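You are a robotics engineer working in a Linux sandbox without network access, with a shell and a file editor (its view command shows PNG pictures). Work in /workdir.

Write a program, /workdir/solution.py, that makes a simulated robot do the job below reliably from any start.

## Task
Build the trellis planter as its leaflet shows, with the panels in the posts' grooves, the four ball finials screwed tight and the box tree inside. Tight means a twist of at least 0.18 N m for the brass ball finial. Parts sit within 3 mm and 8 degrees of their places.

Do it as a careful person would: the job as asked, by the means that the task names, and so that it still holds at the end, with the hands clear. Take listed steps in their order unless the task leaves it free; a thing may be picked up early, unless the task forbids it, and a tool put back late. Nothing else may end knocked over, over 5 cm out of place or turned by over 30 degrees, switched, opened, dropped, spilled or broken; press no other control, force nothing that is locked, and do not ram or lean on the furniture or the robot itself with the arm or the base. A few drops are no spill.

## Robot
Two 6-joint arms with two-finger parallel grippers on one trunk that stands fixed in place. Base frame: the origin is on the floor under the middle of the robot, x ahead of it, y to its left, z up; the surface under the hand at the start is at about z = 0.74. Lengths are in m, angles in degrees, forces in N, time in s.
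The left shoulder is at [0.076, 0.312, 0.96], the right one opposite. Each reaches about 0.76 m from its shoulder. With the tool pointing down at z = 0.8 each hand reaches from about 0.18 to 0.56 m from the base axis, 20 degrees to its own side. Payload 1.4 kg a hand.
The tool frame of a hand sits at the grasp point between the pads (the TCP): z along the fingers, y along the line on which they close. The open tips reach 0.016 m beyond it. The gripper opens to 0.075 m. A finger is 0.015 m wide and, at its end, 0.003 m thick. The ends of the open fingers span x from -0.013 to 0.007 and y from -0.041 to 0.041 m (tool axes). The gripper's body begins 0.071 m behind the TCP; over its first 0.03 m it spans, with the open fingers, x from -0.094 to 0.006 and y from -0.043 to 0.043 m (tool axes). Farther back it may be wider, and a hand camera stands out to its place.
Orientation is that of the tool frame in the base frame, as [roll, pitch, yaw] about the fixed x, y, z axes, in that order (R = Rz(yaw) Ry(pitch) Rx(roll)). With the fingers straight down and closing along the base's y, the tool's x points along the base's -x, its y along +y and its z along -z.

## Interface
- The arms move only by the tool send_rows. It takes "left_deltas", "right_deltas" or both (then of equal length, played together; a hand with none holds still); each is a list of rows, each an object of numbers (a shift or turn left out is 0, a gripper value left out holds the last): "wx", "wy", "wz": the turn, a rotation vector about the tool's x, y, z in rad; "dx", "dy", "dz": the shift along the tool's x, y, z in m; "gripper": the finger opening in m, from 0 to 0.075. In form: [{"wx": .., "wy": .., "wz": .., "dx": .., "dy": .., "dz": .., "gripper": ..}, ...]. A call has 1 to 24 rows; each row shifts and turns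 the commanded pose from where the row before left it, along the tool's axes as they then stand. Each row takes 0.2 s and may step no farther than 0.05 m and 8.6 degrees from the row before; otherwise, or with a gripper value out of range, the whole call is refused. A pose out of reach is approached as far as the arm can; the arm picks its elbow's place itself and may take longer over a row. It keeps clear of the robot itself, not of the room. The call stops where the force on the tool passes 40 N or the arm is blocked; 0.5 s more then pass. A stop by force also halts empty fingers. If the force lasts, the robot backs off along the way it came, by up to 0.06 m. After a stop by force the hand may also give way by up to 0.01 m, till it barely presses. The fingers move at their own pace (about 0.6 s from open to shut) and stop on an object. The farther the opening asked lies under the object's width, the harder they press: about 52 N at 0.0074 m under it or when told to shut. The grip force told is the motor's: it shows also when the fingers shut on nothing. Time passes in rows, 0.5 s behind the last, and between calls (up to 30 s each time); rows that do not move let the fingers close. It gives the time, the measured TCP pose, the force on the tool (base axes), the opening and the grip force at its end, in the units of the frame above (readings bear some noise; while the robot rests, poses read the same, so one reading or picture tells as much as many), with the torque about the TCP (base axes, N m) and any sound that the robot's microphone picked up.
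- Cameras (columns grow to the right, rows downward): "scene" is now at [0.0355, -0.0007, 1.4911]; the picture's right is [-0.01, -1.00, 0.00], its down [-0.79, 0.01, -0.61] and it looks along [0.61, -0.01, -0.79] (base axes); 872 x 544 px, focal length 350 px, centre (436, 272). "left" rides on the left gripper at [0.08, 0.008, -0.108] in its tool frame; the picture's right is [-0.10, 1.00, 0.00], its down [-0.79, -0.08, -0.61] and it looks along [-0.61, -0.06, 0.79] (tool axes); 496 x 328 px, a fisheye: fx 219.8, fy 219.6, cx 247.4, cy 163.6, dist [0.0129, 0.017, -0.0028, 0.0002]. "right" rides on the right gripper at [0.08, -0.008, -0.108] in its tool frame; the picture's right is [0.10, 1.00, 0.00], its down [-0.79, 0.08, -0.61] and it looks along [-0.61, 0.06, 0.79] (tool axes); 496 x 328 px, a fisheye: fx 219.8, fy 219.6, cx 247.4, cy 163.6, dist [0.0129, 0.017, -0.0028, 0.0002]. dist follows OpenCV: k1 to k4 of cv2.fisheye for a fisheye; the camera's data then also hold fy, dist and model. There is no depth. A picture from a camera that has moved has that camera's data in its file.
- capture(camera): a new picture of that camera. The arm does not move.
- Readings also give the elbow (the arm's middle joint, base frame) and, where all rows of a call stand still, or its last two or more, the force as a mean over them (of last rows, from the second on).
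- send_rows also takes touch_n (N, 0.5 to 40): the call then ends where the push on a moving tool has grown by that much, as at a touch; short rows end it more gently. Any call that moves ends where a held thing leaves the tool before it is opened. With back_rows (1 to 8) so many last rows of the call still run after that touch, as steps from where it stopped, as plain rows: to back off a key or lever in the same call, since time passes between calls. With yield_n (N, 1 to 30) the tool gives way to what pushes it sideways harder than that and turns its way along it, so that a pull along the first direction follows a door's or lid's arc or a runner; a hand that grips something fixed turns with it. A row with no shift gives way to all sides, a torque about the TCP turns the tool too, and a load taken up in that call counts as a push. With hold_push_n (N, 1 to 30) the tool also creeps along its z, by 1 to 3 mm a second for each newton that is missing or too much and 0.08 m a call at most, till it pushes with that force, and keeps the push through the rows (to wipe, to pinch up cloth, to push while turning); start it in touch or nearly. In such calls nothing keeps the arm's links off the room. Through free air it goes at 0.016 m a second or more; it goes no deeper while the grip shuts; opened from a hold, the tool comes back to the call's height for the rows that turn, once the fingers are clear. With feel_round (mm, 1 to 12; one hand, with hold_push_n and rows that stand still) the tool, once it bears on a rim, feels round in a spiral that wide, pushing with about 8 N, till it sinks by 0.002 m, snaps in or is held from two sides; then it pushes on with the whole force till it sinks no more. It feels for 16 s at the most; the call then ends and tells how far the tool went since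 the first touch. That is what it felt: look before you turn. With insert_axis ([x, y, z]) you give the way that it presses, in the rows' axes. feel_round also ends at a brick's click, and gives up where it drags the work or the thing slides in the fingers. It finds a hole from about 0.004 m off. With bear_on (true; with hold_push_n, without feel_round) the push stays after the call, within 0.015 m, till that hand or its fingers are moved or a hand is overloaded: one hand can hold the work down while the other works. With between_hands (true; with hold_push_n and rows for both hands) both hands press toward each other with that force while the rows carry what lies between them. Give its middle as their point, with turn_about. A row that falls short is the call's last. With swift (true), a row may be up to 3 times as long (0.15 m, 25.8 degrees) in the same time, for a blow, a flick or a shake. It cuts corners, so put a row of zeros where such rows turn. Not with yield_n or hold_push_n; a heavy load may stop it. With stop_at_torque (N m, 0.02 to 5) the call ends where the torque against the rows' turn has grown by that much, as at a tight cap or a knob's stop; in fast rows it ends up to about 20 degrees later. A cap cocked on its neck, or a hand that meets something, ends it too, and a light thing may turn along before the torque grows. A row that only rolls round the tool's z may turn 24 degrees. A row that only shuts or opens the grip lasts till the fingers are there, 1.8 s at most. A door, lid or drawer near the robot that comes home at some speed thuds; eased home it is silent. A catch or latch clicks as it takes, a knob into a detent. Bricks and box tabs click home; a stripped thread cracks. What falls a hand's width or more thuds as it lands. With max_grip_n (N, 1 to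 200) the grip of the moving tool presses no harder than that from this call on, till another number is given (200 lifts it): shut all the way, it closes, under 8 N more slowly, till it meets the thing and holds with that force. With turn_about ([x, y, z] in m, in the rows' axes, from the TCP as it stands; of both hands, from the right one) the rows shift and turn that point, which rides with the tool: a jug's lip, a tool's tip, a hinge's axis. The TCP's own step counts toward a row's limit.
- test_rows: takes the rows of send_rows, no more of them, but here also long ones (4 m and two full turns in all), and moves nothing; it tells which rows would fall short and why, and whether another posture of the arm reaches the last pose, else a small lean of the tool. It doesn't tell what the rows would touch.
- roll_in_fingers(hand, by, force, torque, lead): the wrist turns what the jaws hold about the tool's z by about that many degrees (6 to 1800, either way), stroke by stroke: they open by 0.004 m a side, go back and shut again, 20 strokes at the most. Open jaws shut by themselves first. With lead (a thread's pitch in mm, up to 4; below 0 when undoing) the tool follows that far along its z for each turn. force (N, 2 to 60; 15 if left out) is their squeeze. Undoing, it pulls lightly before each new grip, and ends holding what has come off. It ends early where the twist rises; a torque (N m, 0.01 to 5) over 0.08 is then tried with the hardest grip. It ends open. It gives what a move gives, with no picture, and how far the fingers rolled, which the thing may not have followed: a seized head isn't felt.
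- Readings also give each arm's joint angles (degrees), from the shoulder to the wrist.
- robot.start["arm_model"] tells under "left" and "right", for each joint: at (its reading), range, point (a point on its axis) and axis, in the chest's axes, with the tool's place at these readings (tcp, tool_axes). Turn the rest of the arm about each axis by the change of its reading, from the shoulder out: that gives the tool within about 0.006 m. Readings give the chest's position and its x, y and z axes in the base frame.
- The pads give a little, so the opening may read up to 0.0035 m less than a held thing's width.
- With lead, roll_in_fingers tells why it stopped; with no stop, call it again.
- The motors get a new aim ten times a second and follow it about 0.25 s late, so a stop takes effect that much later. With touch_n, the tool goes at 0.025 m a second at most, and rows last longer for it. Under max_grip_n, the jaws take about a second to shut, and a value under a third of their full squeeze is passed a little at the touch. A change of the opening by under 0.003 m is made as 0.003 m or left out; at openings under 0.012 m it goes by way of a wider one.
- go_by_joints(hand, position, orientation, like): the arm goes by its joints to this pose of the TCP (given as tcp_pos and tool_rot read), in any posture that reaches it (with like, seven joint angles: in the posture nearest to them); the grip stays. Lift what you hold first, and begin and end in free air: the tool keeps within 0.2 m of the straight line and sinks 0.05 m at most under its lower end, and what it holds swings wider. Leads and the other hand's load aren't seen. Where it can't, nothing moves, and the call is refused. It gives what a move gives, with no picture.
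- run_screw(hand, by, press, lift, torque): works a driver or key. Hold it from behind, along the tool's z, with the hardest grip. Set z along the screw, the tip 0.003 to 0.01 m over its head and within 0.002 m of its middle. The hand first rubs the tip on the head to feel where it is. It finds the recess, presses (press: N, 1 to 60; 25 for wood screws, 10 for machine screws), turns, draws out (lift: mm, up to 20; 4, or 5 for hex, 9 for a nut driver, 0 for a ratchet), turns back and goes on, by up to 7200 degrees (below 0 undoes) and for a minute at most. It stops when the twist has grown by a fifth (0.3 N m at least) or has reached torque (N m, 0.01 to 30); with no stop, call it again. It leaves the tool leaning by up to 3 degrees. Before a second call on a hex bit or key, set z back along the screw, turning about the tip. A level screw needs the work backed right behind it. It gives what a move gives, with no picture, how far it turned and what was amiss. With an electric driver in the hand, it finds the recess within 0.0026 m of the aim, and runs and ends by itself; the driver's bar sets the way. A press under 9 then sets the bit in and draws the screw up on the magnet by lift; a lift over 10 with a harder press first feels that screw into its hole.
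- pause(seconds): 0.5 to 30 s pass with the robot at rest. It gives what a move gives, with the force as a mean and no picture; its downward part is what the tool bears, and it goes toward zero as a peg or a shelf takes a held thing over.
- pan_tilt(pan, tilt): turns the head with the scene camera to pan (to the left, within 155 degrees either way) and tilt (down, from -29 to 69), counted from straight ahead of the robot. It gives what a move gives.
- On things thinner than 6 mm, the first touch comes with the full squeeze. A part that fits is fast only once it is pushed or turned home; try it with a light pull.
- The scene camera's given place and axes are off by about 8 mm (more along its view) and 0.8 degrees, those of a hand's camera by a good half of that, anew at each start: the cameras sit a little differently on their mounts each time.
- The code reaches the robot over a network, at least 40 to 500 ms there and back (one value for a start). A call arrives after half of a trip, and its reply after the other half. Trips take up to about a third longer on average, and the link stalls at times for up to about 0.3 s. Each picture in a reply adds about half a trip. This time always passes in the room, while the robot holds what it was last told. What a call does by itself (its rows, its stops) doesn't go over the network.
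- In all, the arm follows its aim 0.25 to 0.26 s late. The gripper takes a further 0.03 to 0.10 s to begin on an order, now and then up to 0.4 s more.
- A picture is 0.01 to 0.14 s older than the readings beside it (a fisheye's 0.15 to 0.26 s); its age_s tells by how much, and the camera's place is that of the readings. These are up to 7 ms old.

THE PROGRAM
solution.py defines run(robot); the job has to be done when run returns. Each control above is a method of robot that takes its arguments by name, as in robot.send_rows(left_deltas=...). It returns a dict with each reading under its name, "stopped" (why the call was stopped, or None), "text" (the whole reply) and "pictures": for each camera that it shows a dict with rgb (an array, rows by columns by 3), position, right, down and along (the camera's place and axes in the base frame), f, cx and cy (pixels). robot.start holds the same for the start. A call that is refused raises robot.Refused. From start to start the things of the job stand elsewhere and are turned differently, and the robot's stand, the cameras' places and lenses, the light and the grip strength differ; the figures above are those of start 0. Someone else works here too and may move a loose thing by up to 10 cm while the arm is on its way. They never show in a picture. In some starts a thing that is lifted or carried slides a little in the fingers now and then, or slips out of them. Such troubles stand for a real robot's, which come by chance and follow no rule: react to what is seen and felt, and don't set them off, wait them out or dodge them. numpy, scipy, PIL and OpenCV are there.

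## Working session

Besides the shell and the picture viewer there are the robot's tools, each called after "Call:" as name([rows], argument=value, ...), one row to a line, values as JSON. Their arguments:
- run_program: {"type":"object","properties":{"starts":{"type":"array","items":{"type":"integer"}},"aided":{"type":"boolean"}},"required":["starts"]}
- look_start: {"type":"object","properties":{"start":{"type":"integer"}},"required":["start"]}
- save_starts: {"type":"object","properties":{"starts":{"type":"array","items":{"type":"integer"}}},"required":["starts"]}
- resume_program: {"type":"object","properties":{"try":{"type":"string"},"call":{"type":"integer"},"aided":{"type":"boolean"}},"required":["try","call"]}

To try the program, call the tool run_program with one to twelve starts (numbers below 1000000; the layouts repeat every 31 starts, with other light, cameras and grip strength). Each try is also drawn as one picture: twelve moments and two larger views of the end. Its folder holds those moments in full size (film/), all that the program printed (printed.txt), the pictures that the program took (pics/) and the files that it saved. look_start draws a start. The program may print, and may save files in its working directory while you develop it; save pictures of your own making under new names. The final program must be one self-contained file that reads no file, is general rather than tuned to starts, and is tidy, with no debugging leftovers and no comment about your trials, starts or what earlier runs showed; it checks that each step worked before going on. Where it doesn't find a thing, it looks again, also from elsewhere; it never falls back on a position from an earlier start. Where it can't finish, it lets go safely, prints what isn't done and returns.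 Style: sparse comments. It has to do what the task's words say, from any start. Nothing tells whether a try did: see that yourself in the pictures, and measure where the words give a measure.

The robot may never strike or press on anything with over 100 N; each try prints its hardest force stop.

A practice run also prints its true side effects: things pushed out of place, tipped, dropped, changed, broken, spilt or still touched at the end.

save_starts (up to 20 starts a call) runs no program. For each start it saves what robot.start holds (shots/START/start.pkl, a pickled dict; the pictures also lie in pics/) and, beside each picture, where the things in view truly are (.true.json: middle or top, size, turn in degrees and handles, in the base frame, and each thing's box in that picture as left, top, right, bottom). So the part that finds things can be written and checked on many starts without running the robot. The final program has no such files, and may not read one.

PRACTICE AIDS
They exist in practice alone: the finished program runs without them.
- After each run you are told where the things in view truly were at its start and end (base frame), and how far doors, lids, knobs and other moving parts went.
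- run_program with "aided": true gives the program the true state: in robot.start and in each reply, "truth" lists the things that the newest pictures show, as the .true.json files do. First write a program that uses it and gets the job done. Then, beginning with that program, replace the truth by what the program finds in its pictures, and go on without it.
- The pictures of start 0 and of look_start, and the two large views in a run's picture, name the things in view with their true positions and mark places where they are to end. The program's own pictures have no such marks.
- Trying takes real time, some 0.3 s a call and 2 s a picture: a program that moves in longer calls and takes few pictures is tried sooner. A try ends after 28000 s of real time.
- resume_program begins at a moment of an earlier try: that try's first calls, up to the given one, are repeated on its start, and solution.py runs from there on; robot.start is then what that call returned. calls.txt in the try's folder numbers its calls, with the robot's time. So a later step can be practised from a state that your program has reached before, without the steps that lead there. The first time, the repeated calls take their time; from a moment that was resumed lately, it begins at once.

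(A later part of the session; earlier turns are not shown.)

```bash
cd /workdir; cat src/f_job.py
```

```text
# ---------------------------------------------------------------- the work cell

PARKED = {side: shift(0.25, 0.46 * sign, 0.98) @ pointing(25 * sign) for side, sign in SIGN.items()}
HEAD_POSES = ((0, 62), (12, 55), (-12, 55))
SEARCH_AREA = (0.2, 0.76), (-0.58, 0.58)
NUDGED = doubt((1.0, 1.0, 0), (0, 0, 0.6))
PUSHED = doubt((7, 7, 0), (0, 0, 4))
GRIPPED = doubt((1.2, 0.5, 1.2), (0.7, 1.3, 0.7))
CREPT = doubt((0.6, 0, 0.6), (0, 0.6, 0))
SLID = doubt((5, 0.5, 5), (1, 8, 1))
TWISTED = doubt((2, 1, 2), (1.5, 2.5, 4))
SEATED = doubt((0.4, 0.4, 2), (0.2, 0.2, 2))
UNFIT = 1000.0
WIDTHS = {'post': 24 * MM, 'panel': 6 * MM, 'rim': 27 * MM, 'finial': 26 * MM, 'tree': 54 * MM}
MASSES = {'post': 0.025, 'panel': 0.02, 'rim': 0.08, 'finial': 0.07, 'tree': 0.3}
CLEARANCES = {'post': 2.3 * MM, 'panel': 1.3 * MM, 'rim': 1.3 * MM, 'finial': 1.5 * MM, 'tree': 2.5 * MM}
TRIAL_OFFSETS = np.array([(0, 0), (1, 0), (-1, 0), (0, 0), (2, 0), (0, 1), (0, -1), (-2, 0), (1, 1), (1, -1), (-1, 1), (-1, -1)])


def raised(pose, height):
    return shift(z=height) @ pose


def levelled(pose, z=TABLE):
    return standing(*pose[:2, 3], z, yaw_of(pose))


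def bearing(side, point):
    offset = point - shoulder(side)
    return np.degrees(np.arctan2(offset[1], offset[0]))


def cheapest(options):
    """The best of (cost, choice) pairs."""
    cost, choice = min(options, key=lambda option: option[0], default=(UNFIT, None))
    if cost >= UNFIT:
        raise Trouble('neither hand can get at it')
    return choice


class Thing(Frame):

    def __init__(self, kind, parent, local):
        super().__init__(parent, local, SHAPES[kind])
        self.kind = kind

    @property
    def skin(self):
        return apply(self.pose, self.shape.skin)


class Cell:
    """The robot and what it knows of the things on the table."""

    def __init__(self, robot):
        self.robot, self.estimate, self.things = robot, Estimate(), []
        self.arms = {side: Arm(robot, side, self.estimate) for side in SIGN}
        self.neck = Frame(None, np.eye(4))
        self.eye = self.estimate.forget(Frame(self.neck, np.eye(4)), doubt((8, 8, 11), 0.9))

    def add(self, kind, parent=None, local=shift(x=2.0), spread=np.zeros(6)):
        self.things.append(self.estimate.forget(Thing(kind, parent, local), spread))
        return self.things[-1]

    def group(self, root):
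        return [root] + [thing for thing in self.things if thing.parent is root]

    # -------- looking

    def picture(self, arm):
        return View(self.robot.capture(camera=arm.side)['pictures'][arm.side], arm.camera)

    def calibrate(self, arm):
        """Finds where the hand's camera really sits, from its own fingers."""
        for opening in (FULL_OPENING, 30 * MM, 50 * MM):
            arm.grip(opening)
            self.estimate.find(self.picture(arm), arm.outlines, (), 0.5)

    def track(self, arm, view, frame, bodies, spreads):
        """Finds bodies that ride on a frame, allowing step by step for more that may have moved it."""
        least = 0.45 if bodies[0].kind == 'finial' else 0.55
        for spread in spreads:
            self.estimate.loosen(frame, spread)
            if self.estimate.find(view, bodies, self.things + arm.bulk, least) >= least:
                return
        raise Trouble(f'the {bodies[0].kind} is not where it was')

    def look(self, arm, root=None):
        """Checks on a thing that stands on the table, and on what the hand holds."""
        view = self.picture(arm)
        if root:
            self.track(arm, view, root, self.group(root), (NUDGED, PUSHED))
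        if arm.held:
            self.track(arm, view, arm.palm, [arm.held], (CREPT, SLID))
        return view

    def overview(self, pan, tilt):
        for arm in self.arms.values():
            self.park(arm)
        self.robot.pan_tilt(pan=pan, tilt=tilt)
        picture = self.robot.capture(camera='scene')['pictures']['scene']
        self.neck.local = camera_pose(picture)
        return Overview(picture, self.eye)

    def put(self, view, root, pose, spread):
        root.local = pose
        self.estimate.forget(root, spread)
        self.estimate.pin(view, root, 2.0)

    def locate(self, view, root, attitudes, spread):
        """Searches the whole table for a thing by its colours, and confirms it by its edges."""
        group, before = self.group(root), self.estimate.state()
        for score, pose in view.places(group, attitudes, table_grid(*SEARCH_AREA, 0.008), 3):
            self.put(view, root, pose, spread)
            if score > 0.25 and self.estimate.find(view, group, self.things, 0.5) >= 0.5:
                return True
            self.estimate.restore(before)
        return False

    def locate_balls(self, view, balls):
        others = [thing for thing in self.things if thing not in balls]
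        places = view.places(balls[:1], [np.eye(4)], table_grid(*SEARCH_AREA, 0.003), 8)
        places = [pose for score, pose in places if score > 0.35 and not any(
            thing.shape.hides(apply(inv(thing.pose), self.eye.at), apply(inv(thing.pose) @ pose, [BALL_HEIGHT * UP]))
            for thing in others)][:len(balls)]
        gaps = [[np.linalg.norm(ball.at - pose[:3, 3]) for pose in places] for ball in balls]
        for i, j in zip(*linear_sum_assignment(np.sqrt(gaps))):
            self.put(view, balls[i], places[j], doubt((100, 100, 0.2), 0))
        return len(places) == len(balls)

    # -------- moving

    def room(self, arm, pose, opening, ignore=()):
        """How far the hand, at this pose, stays from the things and the table."""
        points = np.vstack([thing.skin for thing in self.things if thing not in ignore and thing is not arm.held])
        points = points[np.linalg.norm(points - pose[:3, 3], axis=1) < 0.22]
        places = [shift(y=opening / 2), shift(y=-opening / 2), np.eye(4), arm.housing.local]
        least = 1.0
        for piece, place in zip([*arm.bulk, arm.housing], places):
            if len(points):
                least = min(least, piece.shape.distance(apply(inv(pose @ place), points)))
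            if piece not in arm.fingers:
                least = min(least, apply(pose @ place, piece.shape.skin)[:, 2].min() - TABLE)
        return least

    def strain(self, arm, poses, opening=None, ignore=()):
        """A cost for tool poses that are near the limits of reach or close to other things."""
        margin = min(arm.margin(pose) for pose in poses)
        if margin < 2.5:
            return UNFIT
        cost = max(16 - margin, 0) ** 2 / 16
        if opening is not None:
            room = min(self.room(arm, pose, opening, ignore) for pose in poses) / MM
            cost += UNFIT if room < 1 else max(14 - room, 0) ** 2 / 6
        return cost

    def overhead(self, arm, pose, floor):
        """A pose near this one at which the hand and its load stay above `floor`."""
        pieces = [piece for piece in (*arm.bulk, arm.housing, arm.held) if piece]
        points = np.vstack([apply(pose @ inv(arm.pose) @ piece.pose, piece.shape.skin) for piece in pieces])
        pose = raised(pose, max(floor - points[:, 2].min(), 0))
        inward = unit((shoulder(arm.side) - pose[:3, 3]) * [1, 1, 0])
        poses = [shift(*inward * by) @ pose for by in sorted(np.arange(-12, 41) * 5 * MM, key=abs)]
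        return next((pose for pose in poses if arm.margin(pose) > 5), pose)

    def fly(self, arm, goal, opening=None):
        """Rises over whatever stands on the way and moves to a place above the goal."""
        way = np.linspace(arm.pose[:2, 3], goal[:2, 3], 12)
        points = np.vstack([thing.skin for thing in self.things if thing is not arm.held])
        near = np.linalg.norm(points[:, None, :2] - way, axis=2).min(1) < 0.1
        floor = points[near, 2].max(initial=TABLE + 0.135) + 0.025
        high = self.overhead(arm, arm.pose, floor)
        if apart(high, arm.pose)[0] > 8 * MM:
            arm.line(high)
        arm.swing(self.overhead(arm, goal, floor), opening=opening)

    def park(self, arm):
        if apart(arm.pose, PARKED[arm.side])[0] > 0.05:
            self.fly(arm, PARKED[arm.side])

    def clear_way(self, arm):
        for other in self.arms.values():
            if other is not arm:
                self.park(other)

    # -------- handling

    def reach_for(self, arm, thing, hold, opening, away=0.03 * UP):
        """Brings the open fingers round a thing; `hold` is the tool's pose in its frame."""
        root = thing.parent or thing
        self.clear_way(arm)
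        self.fly(arm, shift(*2 * away) @ thing.pose @ hold, opening)
        self.look(arm, root)
        for share in (1.0, 0.6):
            arm.line(shift(*share * away) @ thing.pose @ hold)
            self.look(arm, root)
        if arm.settle(thing.pose @ hold) > 5 * MM:
            raise Trouble(f'the fingers do not get round the {thing.kind}')

    def attach(self, arm, part, local):
        part.origin = part.parent, part.local
        part.parent, part.local, arm.held, arm.palm.local = arm.palm, local, part, np.eye(4)
        self.estimate.forget(part, np.zeros(6))
        self.estimate.forget(arm.palm, GRIPPED)

    def take(self, arm, part, hold, opening, grasp=None, away=0.03 * UP):
        """Picks a part up. Where it must be met at a slant, as `grasp`, it settles into `hold` once free."""
        meet = hold if grasp is None else grasp
        self.reach_for(arm, part, meet, opening, away)
        x, _, z = step_between(arm.pose, part.pose @ meet)[:3]
        arm.grip(0, 200 if grasp is None else 6)
        if arm.gap < WIDTHS[part.kind] - 5 * MM:
            raise Trouble(f'the fingers missed the {part.kind}')
        self.attach(arm, part, shift(x, 0, z) @ inv(hold))
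        arm.load = MASSES[part.kind]
        arm.line(raised(arm.pose, 0.024), speed=0.01)
        if grasp is not None:
            arm.grip(0)
        self.look(arm)

    def insert(self, arm, target, seat, entry, release=0.001, above=0.02):
        """Lowers the held part into its seat on the target; it first meets it `entry` above the seat."""
        part, aside = arm.held, np.eye(4)

        def goal(height):
            return aside @ raised(target.pose @ seat, height) @ inv(arm.palm.local @ part.local)

        def height():
            return part.at[2] - (target.pose @ seat)[2, 3]

        def lowered():
            arm.line(goal(max(entry - 0.01, -0.001)), free=False)
            print('stroke', brief(inv(target.pose @ seat) @ part.pose))
            if part.kind == 'finial':
                felt = arm.feel()
                self.look(arm, target)
                print('felt', felt, brief(inv(target.pose @ seat) @ part.pose), truth_of(part, target))
                return felt and height() < entry - 0.002
            self.look(arm, target)
            print('seen', brief(inv(target.pose @ seat) @ part.pose), truth_of(part, target))
            if height() > entry - 0.004 or tilt_of(part.pose) > 4:
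                return False
            while height() > release + 0.002:
                before = height()
                arm.line(goal(max(before - 0.025, release)), free=False, speed=0.01)
                if height() > before - 0.001:
                    break
            print('down', brief(inv(target.pose @ seat) @ part.pose))
            return height() < release + 0.008

        self.fly(arm, goal(entry + above))
        arm.line(goal(entry + above))
        self.look(arm, target)
        ahead = unit((part.at - arm.camera.at) * [1, 1, 0])
        for along, across in TRIAL_OFFSETS * CLEARANCES[part.kind]:
            aside = shift(*along * ahead + across * np.cross(UP, ahead))
            arm.line(goal(entry + 0.008))
            self.look(arm, target)
            print('hover', along, across, brief(inv(target.pose @ seat) @ part.pose), truth_of(part, target))
            if lowered():
                return self.let_go(arm, target, seat)
            arm.rise(entry + 0.016 - height(), free=False)
            self.look(arm, target)
        raise Trouble(f'the {part.kind} does not go in')

    def let_go(self, arm, target, seat, spread=SEATED, opening=0.0):
        part, arm.load = arm.held, 0.0
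        arm.relax()
        arm.grip(np.clip(arm.gap + 0.016, opening, FULL_OPENING))
        part.parent, part.local, arm.held = target, seat, None
        self.estimate.forget(part, spread)
```

```bash
cd /workdir; cat src/g_build.py; cat dev/hooks.py dev/make.py
```

```text
# ---------------------------------------------------------------- the job

BUILD_SPOT, BUILD_SPREAD = np.array([0.32, 0.025]), np.array([0.005, 0.012])
ANYWHERE = doubt((100, 100, 0.3), (0.1, 0.1, 3.5))
SCREW_TORQUE = 0.26
THREAD_LENGTH = 5.5 * MM


def corner(index, height, yaw=0.0):
    """A pose on one of the base's rods; a post at yaw 0 has its grooves facing its neighbours."""
    return turn('z', 90 * index) @ standing(-ROD_OFFSET, -ROD_OFFSET, height, yaw)


def side_of(index):
    return turn('z', 90 * index) @ standing(0, -ROD_OFFSET, SLAB_TOP)


class Builder(Cell):

    def __init__(self, robot):
        super().__init__(robot)
        self.base, self.rack, self.rest, self.rim, self.tree = map(self.add, ('base', 'rack', 'rest', 'rim', 'tree'))
        self.posts = [self.add('post', self.rack, standing(x, 0, 8 * MM, 90 * k - 90), doubt((0.5, 0.5, 0.2), (0.2, 0.2, 1)))
                      for k, x in enumerate(RACK_ROW)]
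        self.panels = [self.add('panel', self.rack, standing(x, 130 * MM, 9.7 * MM, -90), doubt((0.5, 0.5, 0.3), (1, 0.2, 0.5)))
                       for x in RACK_ROW]
        self.finials = [self.add('finial') for _ in range(4)]
        self.scene, self.tight = None, []

    def loose(self, kind):
        return [thing for thing in self.things if thing.kind == kind and thing.parent is not self.base]

    # -------- finding the parts

    def survey(self):
        """Finds whatever is still loose on the table, looking again from other sides if need be."""
        def yaws(thing, span, z=0.0):
            return [standing(0, 0, z, yaw_of(thing.pose) + yaw) for yaw in range(-span // 2, span // 2, 6)]

        searches = {'base': lambda view: self.locate(view, self.base, yaws(self.base, 90), ANYWHERE)}
        if len(self.group(self.rack)) > 1:
            searches['rack'] = lambda view: self.locate(view, self.rack, yaws(self.rack, 360), ANYWHERE)
        if not self.rim.parent:
            searches['rim'] = lambda view: self.locate(view, self.rim, yaws(self.rim, 90, REST_TOP), ANYWHERE)
        if not self.tree.parent:
            searches['tree'] = lambda view: self.locate(view, self.tree, [np.eye(4)], doubt((100, 100, 0.3), 0))
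        balls = [finial for finial in self.finials if not finial.parent]
        if balls:
            searches['finials'] = lambda view: self.locate_balls(view, balls)
        first = self.scene is None
        for pan, tilt in HEAD_POSES:
            self.scene = self.overview(pan, tilt)
            searches = {name: search for name, search in searches.items() if not search(self.scene)}
            if not searches:
                break
        if first:
            self.rest.local = levelled(self.rim.pose)
        if searches:
            raise Trouble('not found: ' + ', '.join(searches))

    def prepare(self):
        for arm in self.arms.values():
            self.park(arm)
            self.calibrate(arm)
        self.survey()

    # -------- the base

    def plan_slide(self):
        """A way for the base across the table to where both hands reach all over it."""
        step, grid = 0.01, table_grid((0.22, 0.72), (-0.25, 0.25), 0.01)
        others = np.vstack([thing.skin for thing in self.things if thing not in self.group(self.base)])
        others = np.unique(others[:, :2].round(2), axis=0)
        room = np.abs(grid[:, None, :2] - others).max(2).min(1) - 86 * MM
        room = np.minimum(room, grid[:, 0] - 70 * MM - self.scene.near_edge())
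        toll = 1 + np.maximum(25 - room / MM, 0) ** 2 / 60
        lengths = np.linalg.norm(grid[:, None] - grid, axis=2) / step
        graph = np.where(lengths < 2.3, lengths * (toll + toll[:, None]) / 2, 0)
        start = np.linalg.norm(grid - self.base.at, axis=1).argmin()
        cost, previous = dijkstra(graph, indices=start, return_predecessors=True)
        route = [(cost + toll + (((grid[:, :2] - BUILD_SPOT) / BUILD_SPREAD) ** 2).sum(1)).argmin()]
        while route[0] != start:
            route.insert(0, previous[route[0]])
        return grid[route]

    def askew(self):
        return wrap(yaw_of(self.base.pose), 90)

    def pull(self, route):
        """Pulls the base by one rod and turns it square, till another rod should take over."""
        spots = list(route[::-2][::-1][1:]) + [route[-1]] * 2
        turns = np.minimum(6.0 * np.arange(1, len(spots) + 1), abs(self.askew())) * np.sign(self.askew())
        legs = [standing(*spot, yaw_of(self.base.pose) - by) for spot, by in zip(spots, turns)]
        way, options = unit(spots[:3][-1] - self.base.at), []
        for arm, rod, quarter, lean in itertools.product(self.arms.values(), range(4), range(4), (20, 30, 40)):
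            hold = corner(rod, 0.075) @ pointing(90 * quarter, lean)
            start = self.base.pose @ hold
            cost = self.strain(arm, [raised(start, 0.06)])
            cost += self.strain(arm, [start], 0.03) if cost < UNFIT else 0
            count = 0
            while cost < UNFIT and count < len(legs) and self.strain(arm, [legs[count] @ hold], 0.03, [self.base]) < 20:
                count += 1
            if count >= 2:
                lever = (start[:3, 3] - self.base.at) / ROD_OFFSET
                drift = np.sign(np.cross(lever, way)[2])
                cost += 3 * drift * self.askew() - 8 * lever @ way - 4 * min(count, 6) + lean / 10
                options.append((cost, (arm, hold, legs[:count], drift)))
        arm, hold, legs, drift = cheapest(options)
        print('pull', arm.side, brief(hold), len(legs), drift, self.askew())
        self.reach_for(arm, self.base, hold, 0.04)
        arm.grip(0)
        if arm.gap < 5 * MM:
            raise Trouble('the fingers missed the rod')
        self.attach(arm, self.base, inv(hold))
        lead = np.zeros(6)
        try:
            for leg in legs:
                lead = arm.haul(leg @ hold, lead)
                self.track(arm, self.picture(arm), arm.palm, [self.base], (TWISTED, 2 * TWISTED))
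                print('leg', brief(leg), brief(self.base.pose), arm.gap, lead, truth_of('slate base'))
                if drift * self.askew() > 7 or apart(leg, self.base.pose)[0] > 0.05:
                    break
        finally:
            self.let_go(arm, None, levelled(self.base.pose), doubt((5, 5, 0.3), (0.1, 0.1, 3)), 0.04)
            arm.rise(0.06)
        self.look(arm, self.base)

    def slide_base(self):
        for _ in range(10):
            route = self.plan_slide()
            if np.linalg.norm(route[-1] - self.base.at) < 0.015 and abs(self.askew()) < 10:
                return
            self.pull(route)
        raise Trouble('the base does not come within reach')

    # -------- the parts

    def confirm(self, arm, part, seat, lift=0.045):
        """Draws the hand back and checks that the part sits where it should."""
        arm.rise(lift)
        view = self.look(arm, self.base)
        seen = agreement([Edges(view, part, self.things + arm.bulk).measure(1.4)])
        print('seated', part.kind, '%.2f' % seen, brief(inv(seat) @ part.local), truth_of(part, self.base))
        if seen < 0.35 or apart(part.local, seat)[0] > 0.004:
            raise Trouble(f'the {part.kind} does not sit in its place')

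    def plan(self, kind, seats, ways):
        """The nearest loose part, and the best of its ways that leaves a fitting seat for each of the rest."""
        taken = [thing.local[:2, 3] for thing in self.group(self.base) if thing.kind == kind]
        seats = [seat for seat in seats if all(np.linalg.norm(seat[:2, 3] - spot) > 0.02 for spot in taken)]
        parts = sorted(self.loose(kind), key=lambda part: part.at[0])
        table = np.full((len(parts), len(seats)), UNFIT)
        options = [list(ways(part, seats, parts[:k + 1])) for k, part in enumerate(parts)]
        for row, choices in zip(table, options):
            for cost, index, _ in choices:
                row[index] = min(row[index], cost)
        best = linear_sum_assignment(table)[1][0]
        print('plan', table[0, best])
        return parts[0], cheapest((cost, choice) for cost, index, choice in options[0] if index == best)

    def post_ways(self, post, seats, gone):
        for arm, quarter, lean in itertools.product(self.arms.values(), range(4), (10, 15, 20, 25, 30, 35)):
            hold = shift(z=POST_LENGTH - 7 * MM) @ pointing(90 * quarter, lean) @ shift(x=3 * MM)
            cost = self.strain(arm, [raised(post.pose @ hold, h) for h in (0, 0.05)], 0.042, gone) + lean / 5
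            for index, seat in enumerate(seats) if cost < UNFIT else ():
                place = self.base.pose @ seat @ hold
                total = cost + self.strain(arm, [raised(place, STUD_TOP - SLAB_TOP + 0.02)])
                for release in (0.002, 0.008, 0.014, 0.022) if total < UNFIT else ():
                    yield (total + self.strain(arm, [raised(place, release)], 0.04) + release * 700,
                           index, (arm, hold, seat, release))

    def set_post(self):
        post, (arm, hold, seat, release) = self.plan('post', [corner(i, SLAB_TOP) for i in range(4)], self.post_ways)
        print('way', arm.side, brief(hold), brief(seat), release)
        self.take(arm, post, hold, 0.042)
        self.insert(arm, self.base, seat, STUD_TOP - SLAB_TOP, release)
        self.confirm(arm, post, seat)

    def panel_ways(self, panel, seats, gone):
        for arm, half, lean, slant in itertools.product(self.arms.values(), range(2), (0, 10, 20), range(0, 21, 4)):
            depth = (19 if slant <= 4 else 12) * MM
            hold = shift(z=PANEL_HEIGHT - depth) @ pointing(180 * half, lean) @ shift(3 * MM, 0, -16 * MM)
            hinge = shift(z=PANEL_HEIGHT - depth / 2)
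            outward = np.sign((panel.at - shoulder(arm.side)) @ panel.pose[:3, 1])
            grasp = hinge @ turn('x', outward * slant) @ inv(hinge) @ hold
            cost = self.strain(arm, [raised(panel.pose @ grasp, h) for h in (0, 0.03)], 0.03, gone) + 1.5 * slant + lean / 5
            for (index, seat), flip in itertools.product(enumerate(seats), (0, 180)) if cost < UNFIT else ():
                place = self.base.pose @ seat @ turn('z', flip) @ hold
                total = cost + self.strain(arm, [raised(place, POST_LENGTH + 0.02)])
                if total < UNFIT:
                    yield (total + self.strain(arm, [place], 0.024),
                           index, (arm, hold, grasp if slant else None, seat @ turn('z', flip)))

    def set_panel(self):
        panel, (arm, hold, grasp, seat) = self.plan('panel', [side_of(i) for i in range(4)], self.panel_ways)
        print('way', arm.side, brief(hold if grasp is None else grasp), brief(seat))
        self.take(arm, panel, hold, 0.03, grasp)
        self.insert(arm, self.base, seat, POST_LENGTH)
        self.confirm(arm, panel, seat)

    def set_rim(self):
        rim, options = self.rim, []
        for arm, bar, half, lean in itertools.product(self.arms.values(), range(4), range(2), (0, 10, 20, 30)):
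            hold = turn('z', 90 * bar) @ shift(0, -57.5 * MM, MM) @ pointing(180 * half, lean) @ shift(z=-16 * MM)
            cost = self.strain(arm, [raised(rim.pose @ hold, h) for h in (0, 0.05)], 0.045, [rim, self.rest]) + lean / 5
            for quarter in range(4) if cost < UNFIT else ():
                seat = standing(0, 0, POST_TOP, 90 * quarter)
                place = self.base.pose @ seat @ hold
                total = cost + self.strain(arm, [place, raised(place, 0.05)]) + apart(place, rim.pose @ hold)[1] / 30
                options.append((total, (arm, hold, seat)))
        arm, hold, seat = cheapest(options)
        print('plan', min(o[0] for o in options))
        self.take(arm, rim, hold, 0.045)
        self.insert(arm, self.base, seat, STUD_TOP - POST_TOP)
        self.confirm(arm, rim, seat)

    def round_ways(self, holds, opening, lift, part, seats, gone):
        """Ways to take a round part and set it down with the hand pointing about away from its shoulder."""
        for arm, (toll, hold), swing in itertools.product(self.arms.values(), holds, (0, -25, 25, -50, 50, -80, 80)):
            hold = turn('z', bearing(arm.side, part.at) + swing - yaw_of(part.pose)) @ hold
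            cost = self.strain(arm, [raised(part.pose @ hold, h) for h in (0, 0.03, 0.06)], opening, gone)
            for (index, seat), aside in itertools.product(enumerate(seats), (0, -30, 30)) if cost < UNFIT else ():
                spot = self.base.pose @ seat
                seat = seat @ turn('z', bearing(arm.side, spot[:3, 3]) + aside - yaw_of(spot @ hold @ turn('y', 180)))
                place = self.base.pose @ seat @ hold
                total = cost + toll + (abs(swing) + abs(aside)) / 10 + self.strain(arm, [raised(place, lift)])
                yield total + self.strain(arm, [place], opening), index, (arm, hold, seat)

    def set_finial(self):
        holds = [(lean / 5, shift(z=BALL_HEIGHT) @ pointing(0, lean) @ shift(3 * MM, 0, -6 * MM)) for lean in (0, 15, 30, 40)]
        seats = [corner(i, STUD_TOP - THREAD_LENGTH) for i in range(4)]
        finial, (arm, hold, seat) = self.plan('finial', seats, partial(self.round_ways, holds, 0.045, 0.03))
        self.take(arm, finial, hold, 0.045)
        self.insert(arm, self.base, seat, THREAD_LENGTH)
        self.confirm(arm, finial, seat, 0.03)

    def tighten(self):
        finial = min((finial for finial in self.finials if finial not in self.tight), key=lambda finial: finial.at[1])
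        options = []
        for arm in self.arms.values():
            yaw = bearing(arm.side, finial.at) - yaw_of(finial.pose)
            hold = shift(z=BALL_HEIGHT) @ pointing(yaw) @ shift(z=-5 * MM)
            cost = self.strain(arm, [finial.pose @ turn('z', by) @ hold for by in (-60, 0, 60)])
            options.append((cost + 100 * np.linalg.norm(shoulder(arm.side) - finial.at), (arm, hold)))
        arm, hold = cheapest(options)
        for _ in range(6):
            if apart(arm.pose, finial.pose @ hold)[0] > 0.06:
                self.clear_way(arm)
                self.fly(arm, finial.pose @ hold, 0.045)
            arm.line(raised(finial.pose @ hold, 0.015), opening=0.045)
            self.look(arm, self.base)
            arm.settle(finial.pose @ hold)
            rolled, tight = arm.roll(1260, SCREW_TORQUE)
            arm.grip(0.045)
            finial.local = raised(finial.local, -min(rolled / 360 * THREAD_PITCH, finial.local[2, 3] - RIM_TOP))
            self.estimate.loosen(finial, doubt((0, 0, 1), 0))
            arm.rise(0.03)
            self.look(arm, self.base)
            print('rolled', rolled, tight, finial.local[2, 3], truth_of(finial, self.base))
            if tight and finial.local[2, 3] < RIM_TOP + 0.002:
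                self.tight.append(finial)
                return
        raise Trouble('the finial does not come tight')

    def set_tree(self):
        lift = RIM_TOP - SLAB_TOP + 0.045
        holds = [(abs(lean - 40) / 5, shift(z=CROWN_HEIGHT) @ pointing(0, lean) @ shift(6 * MM, 0, 0)) for lean in (20, 30, 40, 50, 60)]
        tree, (arm, hold, seat) = self.plan('tree', [shift(z=SLAB_TOP)], partial(self.round_ways, holds, FULL_OPENING, lift))
        self.take(arm, tree, hold, FULL_OPENING, away=-0.06 * (tree.pose @ hold)[:3, 2])
        self.insert(arm, self.base, seat, 0.02, above=lift - 0.03)
        arm.line(arm.pose @ shift(z=-0.06))
        self.estimate.loosen(tree, doubt((2, 2, 0), 0))
        self.confirm(arm, tree, seat, 0.02)

    def steps(self):
        yield 'prepare', self.prepare
        yield 'base', self.slide_base
        for i in range(4):
            yield f'post {i + 1}', self.set_post
        for i in range(4):
            yield f'panel {i + 1}', self.set_panel
        yield 'rim', self.set_rim
        for i in range(4):
            yield f'finial {i + 1}', self.set_finial
        for i in range(4):
            yield f'screw {i + 1}', self.tighten
        yield 'tree', self.set_tree
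        yield 'park', lambda: [self.park(arm) for arm in self.arms.values()]

import traceback
_G={'truth':{}}
class _Rec:
    def __init__(s,robot):
        s._r=robot;s.start=robot.start;s.Refused=robot.Refused;s.n=0
    def __getattr__(s,name):
        f=getattr(s._r,name)
        def call(**k):
            r=f(**k);s.n+=1
            ex=[l for l in r.get('text','').split('\n') if l and not l.startswith(('time:','left_','right_','chest','head pan','left joints allow','right joints allow'))]
            if name!='capture' and (ex or r.get('stopped')): print('   !!',s.n,name,r.get('stopped'),ex)
            if r.get('truth') is not None: _G['truth']=r['truth']
            if 'right_force' in r: _G['last']=r
            return r
        return call
def truth_of(thing,base=None):
    if not _G['truth']: return ''
    if isinstance(thing,str): return [(t['centre'],t['yaw'],t['tilt']) for t in _G['truth'] if t['name']==thing]
    kind=thing.kind
    h={'post':.043,'panel':.0425,'rim':.005,'finial':.0165,'tree':.0975,'base':.0665}[kind]
    c=apply(thing.pose,[0,0,h]);T=[t for t in _G['truth'] if kind in t['name']]
    if not T: return ''
    t=min(T,key=lambda t:np.linalg.norm(t['centre']-c))
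    b=[t for t in _G['truth'] if t['name']=='slate base']
    if base is None or not b: return 'TRUE %s yaw %s tilt %s'%(t['centre'],t['yaw'],t['tilt'])
    B=standing(*b[0]['centre'][:2],TABLE+h,b[0]['yaw'])
    return 'TRUE %s yaw %.0f tilt %s'%(np.round(apply(inv(B),t['centre'])*1000,1),wrap(t['yaw']-b[0]['yaw'],90),t['tilt'])
_find=Estimate.find
def _find2(self,view,bodies,screens,least):
    job=_G['job'];_G['k']=_G.get('k',0)+1
    blob=dumps((job,view.camera,bodies,screens))
    before=[inv(view.camera.pose)@b.pose for b in bodies[:1]];t0=_time.process_time()
    a=_find(self,view,bodies,screens,least)
    kinds='+'.join(sorted({([k for k,s in SHAPES.items() if s is b.shape]+['finger'])[0] for b in bodies}))
    d=step_between(before[0]@bodies[0].pivot,inv(view.camera.pose)@bodies[0].pose@bodies[0].pivot)
    print('   look %d call %d %s %.2f moved %s %s (%.1fs)'%(_G['k'],job.robot.n,kinds,a,np.round(d[:3]*1000,1),np.round(np.degrees(d[3:]),1),_time.process_time()-t0))
    pickle.dump(dict(blob=blob,after=dumps((job,view.camera,bodies,screens)),png=cv2.imencode('.png',view.rgb.astype(np.uint8))[1],focal=view.focal,centre=view.centre,dist=view.dist,truth=_G['truth'],kinds=kinds,a=a),open('look%03d.pkl'%_G['k'],'wb'))
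    return a
Estimate.find=_find2
_follow=Arm.follow
_moves=[]
def _follow2(self,path,**k):
    start=self.joints;sag,fr=self.sag.copy(),self.friction.copy()
    r=_follow(self,path,**k)
    _moves.append(dict(side=self.side,start=start,path=np.array(path),end=self.joints,sag=sag,friction=fr,k=k,n=_G['job'].robot.n,held=None if self.held is None else [n for n,s in SHAPES.items() if s is self.held.shape][0],force=np.r_[_G['last'][self.side+'_force'],_G['last'][self.side+'_moment']]))
    return r
Arm.follow=_follow2
def run(robot):
    np.set_printoptions(suppress=True,linewidth=200,precision=3)
    rec=_Rec(robot)
    if RESUME:
        job,rec.n,first=loads(base64.b64decode(RESUME),rec);_G['k']=500;first=FIRST or first
    else: job,first=Builder(rec),None
    _G['job']=job
    try:
        for name,step in job.steps():
            if first and name!=first: continue
            first=None
            print('==',name,'call',rec.n);open('state_%s.bin'%name.replace(' ',''),'wb').write(dumps((job,rec.n,name)))
            if name==STOP: break
            for attempt in range(3):
                try: step();break
                except Trouble as e:
                    print('TROUBLE',name,e,'call',rec.n);traceback.print_exc(file=__import__('sys').stdout,limit=-3)
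                    rec.capture(camera='scene')
                    if any(a.held for a in job.arms.values()) or attempt==2: raise
                    for a in job.arms.values():
                        if a.gap<.012: a.grip(.04)
                    job.survey()
        else: open('state_end.bin','wb').write(dumps((job,rec.n,'end')));print('== end call',rec.n)
    except Exception: traceback.print_exc(file=__import__('sys').stdout)
    for a in job.arms.values(): print(a.side,'errors',a.errors.local,'friction',a.friction,'sag',a.sag)
    print('\n'*1500)
    pickle.dump(_moves,open('moves.pkl','wb'))
"""make.py [stop] [state file] [first step] [extra file] : dev build; make.py final : clean build"""
import sys,glob,base64
src=''.join(open(f).read() for f in sorted(glob.glob('/workdir/src/*.py')))
if sys.argv[1:2]==['final']: open('/workdir/solution.py','w').write(src);sys.exit()
a=sys.argv[1:]+['']*4
res=base64.b64encode(open(a[1],'rb').read()).decode() if a[1] else ''
src+=open('/workdir/dev/common.py').read()+'\nSTOP=%r\nRESUME=%r\nFIRST=%r\n'%(a[0],res,a[2])+open('/workdir/dev/hooks.py').read()
if a[3]: src+=open(a[3]).read()
open('/workdir/solution.py','w').write(src);compile(src,'s','exec')
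```

Call:
run_program(starts=[0,3,9,17,29], aided=true)

```text
start 0: the program ran to its end; ended at 1272 s after 399 calls; force stops 0; side effects: tp panel2 is still touched; picture: runs/023_start0/film.png
truly, at the start (base frame, m): slate base middle [0.524, 0.031, 0.807], turned -89.0 degrees; grooved corner post middle [0.454, 0.304, 0.791], turned -100.0 degrees; trellis panel middle [0.477, 0.432, 0.792], turned -100.0 degrees; grooved corner post middle [0.511, 0.294, 0.791], turned -10.0 degrees; trellis panel middle [0.534, 0.422, 0.792], turned -100.0 degrees; grooved corner post middle [0.568, 0.284, 0.791], turned 80.0 degrees; trellis panel middle [0.591, 0.412, 0.792], turned -100.0 degrees; grooved corner post middle [0.625, 0.273, 0.791], turned 170.0 degrees; trellis panel middle [0.648, 0.401, 0.792], turned -100.0 degrees; square top rim middle [0.46, -0.157, 0.762], turned -99.0 degrees; potted box tree middle [0.645, -0.251, 0.838], turned -94.0 degrees; brass ball finial middle [0.429, -0.28, 0.756], turned -66.0 degrees; brass ball finial middle [0.335, -0.364, 0.756], turned -105.0 degrees; brass ball finial middle [0.52, -0.306, 0.756], turned -75.0 degrees; brass ball finial middle [0.53, -0.382, 0.756], turned -115.0 degrees; glass drip pan middle [0.433, 0.555, 0.75], turned -90.0 degrees
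truly, at the end (base frame, m): slate base middle [0.325, 0.048, 0.807], turned -87.0 degrees; grooved corner post middle [0.378, 0.107, 0.809], turned -178.0 degrees; trellis panel middle [0.323, 0.104, 0.808], turned -177.0 degrees; grooved corner post middle [0.266, 0.1, 0.809], turned -87.0 degrees; trellis panel middle [0.38, 0.051, 0.808], turned 93.0 degrees; grooved corner post middle [0.272, -0.012, 0.809], turned 2.0 degrees; trellis panel middle [0.327, -0.009, 0.905], turned -177.0 degrees; grooved corner post middle [0.384, -0.005, 0.809], turned 95.0 degrees; trellis panel middle [0.648, 0.401, 0.792], turned -100.0 degrees; square top rim middle [0.46, -0.157, 0.762], turned -99.0 degrees; potted box tree middle [0.645, -0.251, 0.838], turned -94.0 degrees; brass ball finial middle [0.429, -0.28, 0.756], turned -66.0 degrees; brass ball finial middle [0.335, -0.364, 0.756], turned -105.0 degrees; brass ball finial middle [0.52, -0.306, 0.756], turned -75.0 degrees; brass ball finial middle [0.53, -0.382, 0.756], turned -115.0 degrees; rim rest middle [0.46, -0.157, 0.748], turned -99.0 degrees
~~^^
  File "solution.py", line 1487, in set_panel
    self.insert(arm, self.base, seat, POST_LENGTH)
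    ~~~~~~~~~~~^^^^^^^^^^^^^^^^^^^^^^^^^^^^^^^^^^^
  File "solution.py", line 1280, in insert
    raise Trouble(f'the {part.kind} does not go in')
<run_path>.Trouble: the panel does not go in
Traceback (most recent call last):
  File "solution.py", line 1673, in run
    try: step();break
         ~~~~^^
  File "solution.py", line 1487, in set_panel
    self.insert(arm, self.base, seat, POST_LENGTH)
    ~~~~~~~~~~~^^^^^^^^^^^^^^^^^^^^^^^^^^^^^^^^^^^
  File "solution.py", line 1280, in insert
    raise Trouble(f'the {part.kind} does not go in')
<run_path>.Trouble: the panel does not go in
left errors [-0.882  0.054  0.235 -0.365  0.096  2.119] friction [0.378 1.2   1.368 0.551 0.876 0.708] sag [ 0.001  0.04  -0.223  0.861 -0.434 -0.101]
right errors [-0.05  -0.121 -0.061 -0.837 -0.018 -1.242] friction [0.438 1.099 0.792 0.718 0.744 0.55 ] sag [ 0.018 -0.132 -0.042 -0.125 -0.032  0.023]

start 3: the program ran to its end; ended at 1800 s after 524 calls; force stops 0; side effects: tp ball1 is still touched; picture: runs/023_start3/film.png
truly, at the start (base frame, m): slate base middle [0.56, 0.013, 0.807], turned -125.0 degrees; grooved corner post middle [0.405, 0.21, 0.791], turned -73.0 degrees; trellis panel middle [0.367, 0.334, 0.792], turned -73.0 degrees; grooved corner post middle [0.46, 0.227, 0.791], turned 17.0 degrees; trellis panel middle [0.422, 0.351, 0.792], turned -73.0 degrees; grooved corner post middle [0.516, 0.244, 0.791], turned 107.0 degrees; trellis panel middle [0.478, 0.368, 0.792], turned -73.0 degrees; grooved corner post middle [0.571, 0.261, 0.791], turned -163.0 degrees; trellis panel middle [0.533, 0.385, 0.792], turned -73.0 degrees; square top rim middle [0.519, -0.192, 0.762], turned -93.0 degrees; potted box tree middle [0.67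, -0.228, 0.838], turned -82.0 degrees; brass ball finial middle [0.331, -0.173, 0.756], turned -112.0 degrees; brass ball finial middle [0.401, -0.379, 0.756], turned -76.0 degrees; brass ball finial middle [0.499, -0.311, 0.756], turned -100.0 degrees; brass ball finial middle [0.503, -0.376, 0.756], turned -128.0 degrees; glass drip pan middle [0.483, 0.555, 0.75], turned -90.0 degrees
truly, at the end (base frame, m): slate base middle [0.321, 0.014, 0.811], turned -94.0 degrees; grooved corner post middle [0.269, 0.074, 0.814], turned -94.0 degrees; trellis panel middle [0.325, 0.069, 0.816], turned -4.0 degrees; grooved corner post middle [0.262, -0.038, 0.809], turned -3.0 degrees; trellis panel middle [0.265, 0.018, 0.811], turned -93.0 degrees; grooved corner post middle [0.38, 0.065, 0.818], turned 174.0 degrees; trellis panel middle [0.376, 0.009, 0.816], turned -94.0 degrees; grooved corner post middle [0.373, -0.046, 0.814], turned 87.0 degrees; trellis panel middle [0.318, -0.043, 0.811], turned -4.0 degrees; square top rim middle [0.318, 0.011, 0.862], turned -94.0 degrees; potted box tree middle [0.67, -0.228, 0.838], turned -82.0 degrees; brass ball finial middle [0.266, 0.071, 0.889], turned -81.0 degrees; brass ball finial middle [0.377, 0.063, 0.894], turned -25.0 degrees; brass ball finial middle [0.499, -0.311, 0.756], turned -100.0 degrees; brass ball finial middle [0.503, -0.376, 0.756], turned -128.0 degrees; panel rack middle [0.466, 0.307, 0.753], turned -73.0 degrees
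s
Traceback (most recent call last):
  File "solution.py", line 1673, in run
    try: step();break
         ~~~~^^
  File "solution.py", line 1523, in set_finial
    self.insert(arm, self.base, seat, THREAD_LENGTH)
    ~~~~~~~~~~~^^^^^^^^^^^^^^^^^^^^^^^^^^^^^^^^^^^^^
  File "solution.py", line 1279, in insert
    self.look(arm, target)
    ~~~~~~~~~^^^^^^^^^^^^^
  File "solution.py", line 1108, in look
    self.track(arm, view, root, self.group(root), (NUDGED, PUSHED))
    ~~~~~~~~~~^^^^^^^^^^^^^^^^^^^^^^^^^^^^^^^^^^^^^^^^^^^^^^^^^^^^^
  File "solution.py", line 1102, in track
    raise Trouble(f'the {bodies[0].kind} is not where it was')
<run_path>.Trouble: the base is not where it was
left errors [ 0.112 -0.288 -0.015 -1.637  0.259 -0.461] friction [0.516 1.182 1.184 0.781 0.655 0.705] sag [ 0.042 -0.054 -0.281  0.09  -0.011  0.128]
right errors [-0.251  0.251  0.155 -1.792 -1.155 -4.891] friction [0.485 0.75  1.419 1.19  0.693 0.556] sag [-0.005 -1.534 -1.231  1.077 -0.006  0.072]

start 9: the program ran to its end; ended at 1232 s after 398 calls; force stops 0; side effects: tp ball1 is still touched; picture: runs/023_start9/film.png
truly, at the start (base frame, m): slate base middle [0.563, 0.033, 0.807], turned -102.0 degrees; grooved corner post middle [0.416, 0.212, 0.791], turned -86.0 degrees; trellis panel middle [0.407, 0.341, 0.792], turned -86.0 degrees; grooved corner post middle [0.474, 0.216, 0.791], turned 4.0 degrees; trellis panel middle [0.465, 0.345, 0.792], turned -86.0 degrees; grooved corner post middle [0.532, 0.22, 0.791], turned 94.0 degrees; trellis panel middle [0.523, 0.35, 0.792], turned -86.0 degrees; grooved corner post middle [0.59, 0.224, 0.791], turned -176.0 degrees; trellis panel middle [0.581, 0.354, 0.792], turned -86.0 degrees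; square top rim middle [0.472, -0.171, 0.762], turned -65.0 degrees; potted box tree middle [0.67, -0.213, 0.838], turned -111.0 degrees; brass ball finial middle [0.583, -0.318, 0.756], turned -68.0 degrees; brass ball finial middle [0.409, -0.329, 0.756], turned -107.0 degrees; brass ball finial middle [0.644, -0.296, 0.756], turned -85.0 degrees; brass ball finial middle [0.487, -0.305, 0.756], turned -92.0 degrees; panel rack middle [0.498, 0.293, 0.753], turned -86.0 degrees
truly, at the end (base frame, m): slate base middle [0.331, 0.026, 0.811], turned -97.0 degrees; grooved corner post middle [0.282, 0.088, 0.813], turned -97.0 degrees; trellis panel middle [0.386, 0.019, 0.811], turned -96.0 degrees; grooved corner post middle [0.27, -0.023, 0.817], turned -6.0 degrees; trellis panel middle [0.339, 0.082, 0.811], turned -7.0 degrees; grooved corner post middle [0.394, 0.075, 0.809], turned 172.0 degrees; trellis panel middle [0.326, -0.029, 0.814], turned -7.0 degrees; grooved corner post middle [0.381, -0.036, 0.813], turned 83.0 degrees; trellis panel middle [0.276, 0.032, 0.814], turned -97.0 degrees; square top rim middle [0.334, 0.028, 0.861], turned -97.0 degrees; potted box tree middle [0.67, -0.213, 0.838], turned -111.0 degrees; brass ball finial middle [0.583, -0.318, 0.756], turned -68.0 degrees; brass ball finial middle [0.272, -0.021, 0.892], turned -53.0 degrees; brass ball finial middle [0.644, -0.296, 0.756], turned -85.0 degrees; brass ball finial middle [0.487, -0.305, 0.756], turned -92.0 degrees; rim rest middle [0.472, -0.17, 0.748], turned -65.0 degrees
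s
Traceback (most recent call last):
  File "solution.py", line 1673, in run
    try: step();break
         ~~~~^^
  File "solution.py", line 1523, in set_finial
    self.insert(arm, self.base, seat, THREAD_LENGTH)
    ~~~~~~~~~~~^^^^^^^^^^^^^^^^^^^^^^^^^^^^^^^^^^^^^
  File "solution.py", line 1279, in insert
    self.look(arm, target)
    ~~~~~~~~~^^^^^^^^^^^^^
  File "solution.py", line 1108, in look
    self.track(arm, view, root, self.group(root), (NUDGED, PUSHED))
    ~~~~~~~~~~^^^^^^^^^^^^^^^^^^^^^^^^^^^^^^^^^^^^^^^^^^^^^^^^^^^^^
  File "solution.py", line 1102, in track
    raise Trouble(f'the {bodies[0].kind} is not where it was')
<run_path>.Trouble: the base is not where it was
left errors [-0.723  0.548 -0.34   2.77  -0.096 -2.097] friction [0.533 0.92  0.894 0.632 0.801 0.624] sag [ 0.049 -0.229 -0.071 -0.192  0.133  0.182]
right errors [ 0.663 -0.584  1.155 -0.291  0.74   0.726] friction [0.453 1.174 0.962 0.821 0.707 0.69 ] sag [ 0.04  -0.1   -0.281  0.072 -0.025 -0.03 ]

start 17: the program ran to its end; ended at 1144 s after 381 calls; force stops 0; side effects: tp ball1 is still touched; picture: runs/023_start17/film.png
truly, at the start (base frame, m): slate base middle [0.566, 0.026, 0.807], turned -56.0 degrees; grooved corner post middle [0.298, 0.314, 0.791], turned -111.0 degrees; trellis panel middle [0.344, 0.436, 0.792], turned -111.0 degrees; grooved corner post middle [0.352, 0.294, 0.791], turned -21.0 degrees; trellis panel middle [0.398, 0.415, 0.792], turned -111.0 degrees; grooved corner post middle [0.406, 0.273, 0.791], turned 69.0 degrees; trellis panel middle [0.452, 0.395, 0.792], turned -111.0 degrees; grooved corner post middle [0.46, 0.253, 0.791], turned 159.0 degrees; trellis panel middle [0.507, 0.374, 0.792], turned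 -111.0 degrees; square top rim middle [0.352, -0.131, 0.762], turned -108.0 degrees; potted box tree middle [0.619, -0.19, 0.838], turned -111.0 degrees; brass ball finial middle [0.43, -0.266, 0.756], turned -83.0 degrees; brass ball finial middle [0.288, -0.312, 0.756], turned -102.0 degrees; brass ball finial middle [0.527, -0.323, 0.756], turned -119.0 degrees; brass ball finial middle [0.577, -0.385, 0.756], turned -88.0 degrees; rim rest middle [0.352, -0.131, 0.748], turned -108.0 degrees
truly, at the end (base frame, m): slate base middle [0.323, 0.059, 0.807], turned -89.0 degrees; grooved corner post middle [0.378, 0.115, 0.809], turned -179.0 degrees; trellis panel middle [0.323, 0.114, 0.808], turned -179.0 degrees; grooved corner post middle [0.266, 0.114, 0.809], turned -90.0 degrees; trellis panel middle [0.266, 0.059, 0.808], turned 91.0 degrees; grooved corner post middle [0.267, 0.002, 0.809], turned 1.0 degrees; trellis panel middle [0.323, 0.003, 0.808], turned -180.0 degrees; grooved corner post middle [0.379, 0.003, 0.809], turned 92.0 degrees; trellis panel middle [0.379, 0.059, 0.808], turned 90.0 degrees; square top rim middle [0.322, 0.058, 0.857], turned -90.0 degrees; potted box tree middle [0.619, -0.19, 0.838], turned -111.0 degrees; brass ball finial middle [0.43, -0.266, 0.756], turned -83.0 degrees; brass ball finial middle [0.268, 0.002, 0.884], turned -16.0 degrees; brass ball finial middle [0.527, -0.323, 0.756], turned -119.0 degrees; brass ball finial middle [0.577, -0.385, 0.756], turned -88.0 degrees; rim rest middle [0.351, -0.131, 0.748], turned -108.0 degrees
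  try: step();break
         ~~~~^^
  File "solution.py", line 1523, in set_finial
    self.insert(arm, self.base, seat, THREAD_LENGTH)
    ~~~~~~~~~~~^^^^^^^^^^^^^^^^^^^^^^^^^^^^^^^^^^^^^
  File "solution.py", line 1276, in insert
    if lowered():
       ~~~~~~~^^
  File "solution.py", line 1252, in lowered
    self.look(arm, target)
    ~~~~~~~~~^^^^^^^^^^^^^
  File "solution.py", line 1108, in look
    self.track(arm, view, root, self.group(root), (NUDGED, PUSHED))
    ~~~~~~~~~~^^^^^^^^^^^^^^^^^^^^^^^^^^^^^^^^^^^^^^^^^^^^^^^^^^^^^
  File "solution.py", line 1102, in track
    raise Trouble(f'the {bodies[0].kind} is not where it was')
<run_path>.Trouble: the base is not where it was
left errors [ 1.974  0.593 -0.736 -0.492  1.369 -2.792] friction [0.532 1.238 0.816 0.714 0.622 0.663] sag [ 0.004 -0.153 -0.493  0.34   0.045  0.121]
right errors [-2.524  1.022 -0.268  4.929  0.762  4.479] friction [0.457 1.151 0.859 0.815 0.716 0.656] sag [ 0.062 -0.049 -0.099  0.046  0.039  0.024]

start 29: the program ran to its end; ended at 1426 s after 444 calls; force stops 0; side effects: tp ball1 is still touched; picture: runs/023_start29/film.png
truly, at the start (base frame, m): slate base middle [0.618, 0.016, 0.807], turned -79.0 degrees; grooved corner post middle [0.494, 0.182, 0.791], turned -66.0 degrees; trellis panel middle [0.441, 0.301, 0.792], turned -66.0 degrees; grooved corner post middle [0.547, 0.206, 0.791], turned 24.0 degrees; trellis panel middle [0.494, 0.324, 0.792], turned -66.0 degrees; grooved corner post middle [0.6, 0.229, 0.791], turned 114.0 degrees; trellis panel middle [0.547, 0.348, 0.792], turned -66.0 degrees; grooved corner post middle [0.653, 0.253, 0.791], turned -156.0 degrees; trellis panel middle [0.6, 0.371, 0.792], turned -66.0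 degrees; square top rim middle [0.459, -0.166, 0.762], turned -87.0 degrees; potted box tree middle [0.69, -0.146, 0.838], turned -75.0 degrees; brass ball finial middle [0.346, -0.287, 0.756], turned -105.0 degrees; brass ball finial middle [0.396, -0.387, 0.756], turned -64.0 degrees; brass ball finial middle [0.542, -0.316, 0.756], turned -78.0 degrees; brass ball finial middle [0.588, -0.374, 0.756], turned -79.0 degrees; glass drip pan middle [0.483, 0.555, 0.75], turned -90.0 degrees
truly, at the end (base frame, m): slate base middle [0.329, 0.034, 0.807], turned -83.0 degrees; grooved corner post middle [0.266, 0.083, 0.809], turned -83.0 degrees; trellis panel middle [0.383, 0.041, 0.808], turned -82.0 degrees; grooved corner post middle [0.28, -0.028, 0.809], turned 8.0 degrees; trellis panel middle [0.273, 0.027, 0.808], turned -82.0 degrees; grooved corner post middle [0.391, -0.014, 0.809], turned 97.0 degrees; trellis panel middle [0.337, -0.02, 0.808], turned 7.0 degrees; grooved corner post middle [0.377, 0.097, 0.809], turned -175.0 degrees; trellis panel middle [0.321, 0.09, 0.808], turned -173.0 degrees; square top rim middle [0.329, 0.035, 0.857], turned -83.0 degrees; potted box tree middle [0.69, -0.146, 0.838], turned -75.0 degrees; brass ball finial middle [0.377, 0.097, 0.884], turned -55.0 degrees; brass ball finial middle [0.28, -0.027, 0.896], turned 5.0 degrees; brass ball finial middle [0.542, -0.316, 0.756], turned -78.0 degrees; brass ball finial middle [0.588, -0.374, 0.756], turned -79.0 degrees; rim rest middle [0.459, -0.166, 0.748], turned -87.0 degrees
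s
Traceback (most recent call last):
  File "solution.py", line 1673, in run
    try: step();break
         ~~~~^^
  File "solution.py", line 1523, in set_finial
    self.insert(arm, self.base, seat, THREAD_LENGTH)
    ~~~~~~~~~~~^^^^^^^^^^^^^^^^^^^^^^^^^^^^^^^^^^^^^
  File "solution.py", line 1274, in insert
    self.look(arm, target)
    ~~~~~~~~~^^^^^^^^^^^^^
  File "solution.py", line 1108, in look
    self.track(arm, view, root, self.group(root), (NUDGED, PUSHED))
    ~~~~~~~~~~^^^^^^^^^^^^^^^^^^^^^^^^^^^^^^^^^^^^^^^^^^^^^^^^^^^^^
  File "solution.py", line 1102, in track
    raise Trouble(f'the {bodies[0].kind} is not where it was')
<run_path>.Trouble: the base is not where it was
left errors [ 2.334 -0.43   0.129 -2.348  1.64  -0.72 ] friction [0.407 1.214 0.867 0.566 0.607 0.604] sag [-0.191  0.032 -0.415  0.265 -0.108 -0.057]
right errors [-2.343  1.041 -0.957  3.943  0.185  1.935] friction [0.447 1.207 0.801 0.78  0.717 0.604] sag [ 0.007 -0.205 -0.196  0.131 -0.011 -0.038]
```

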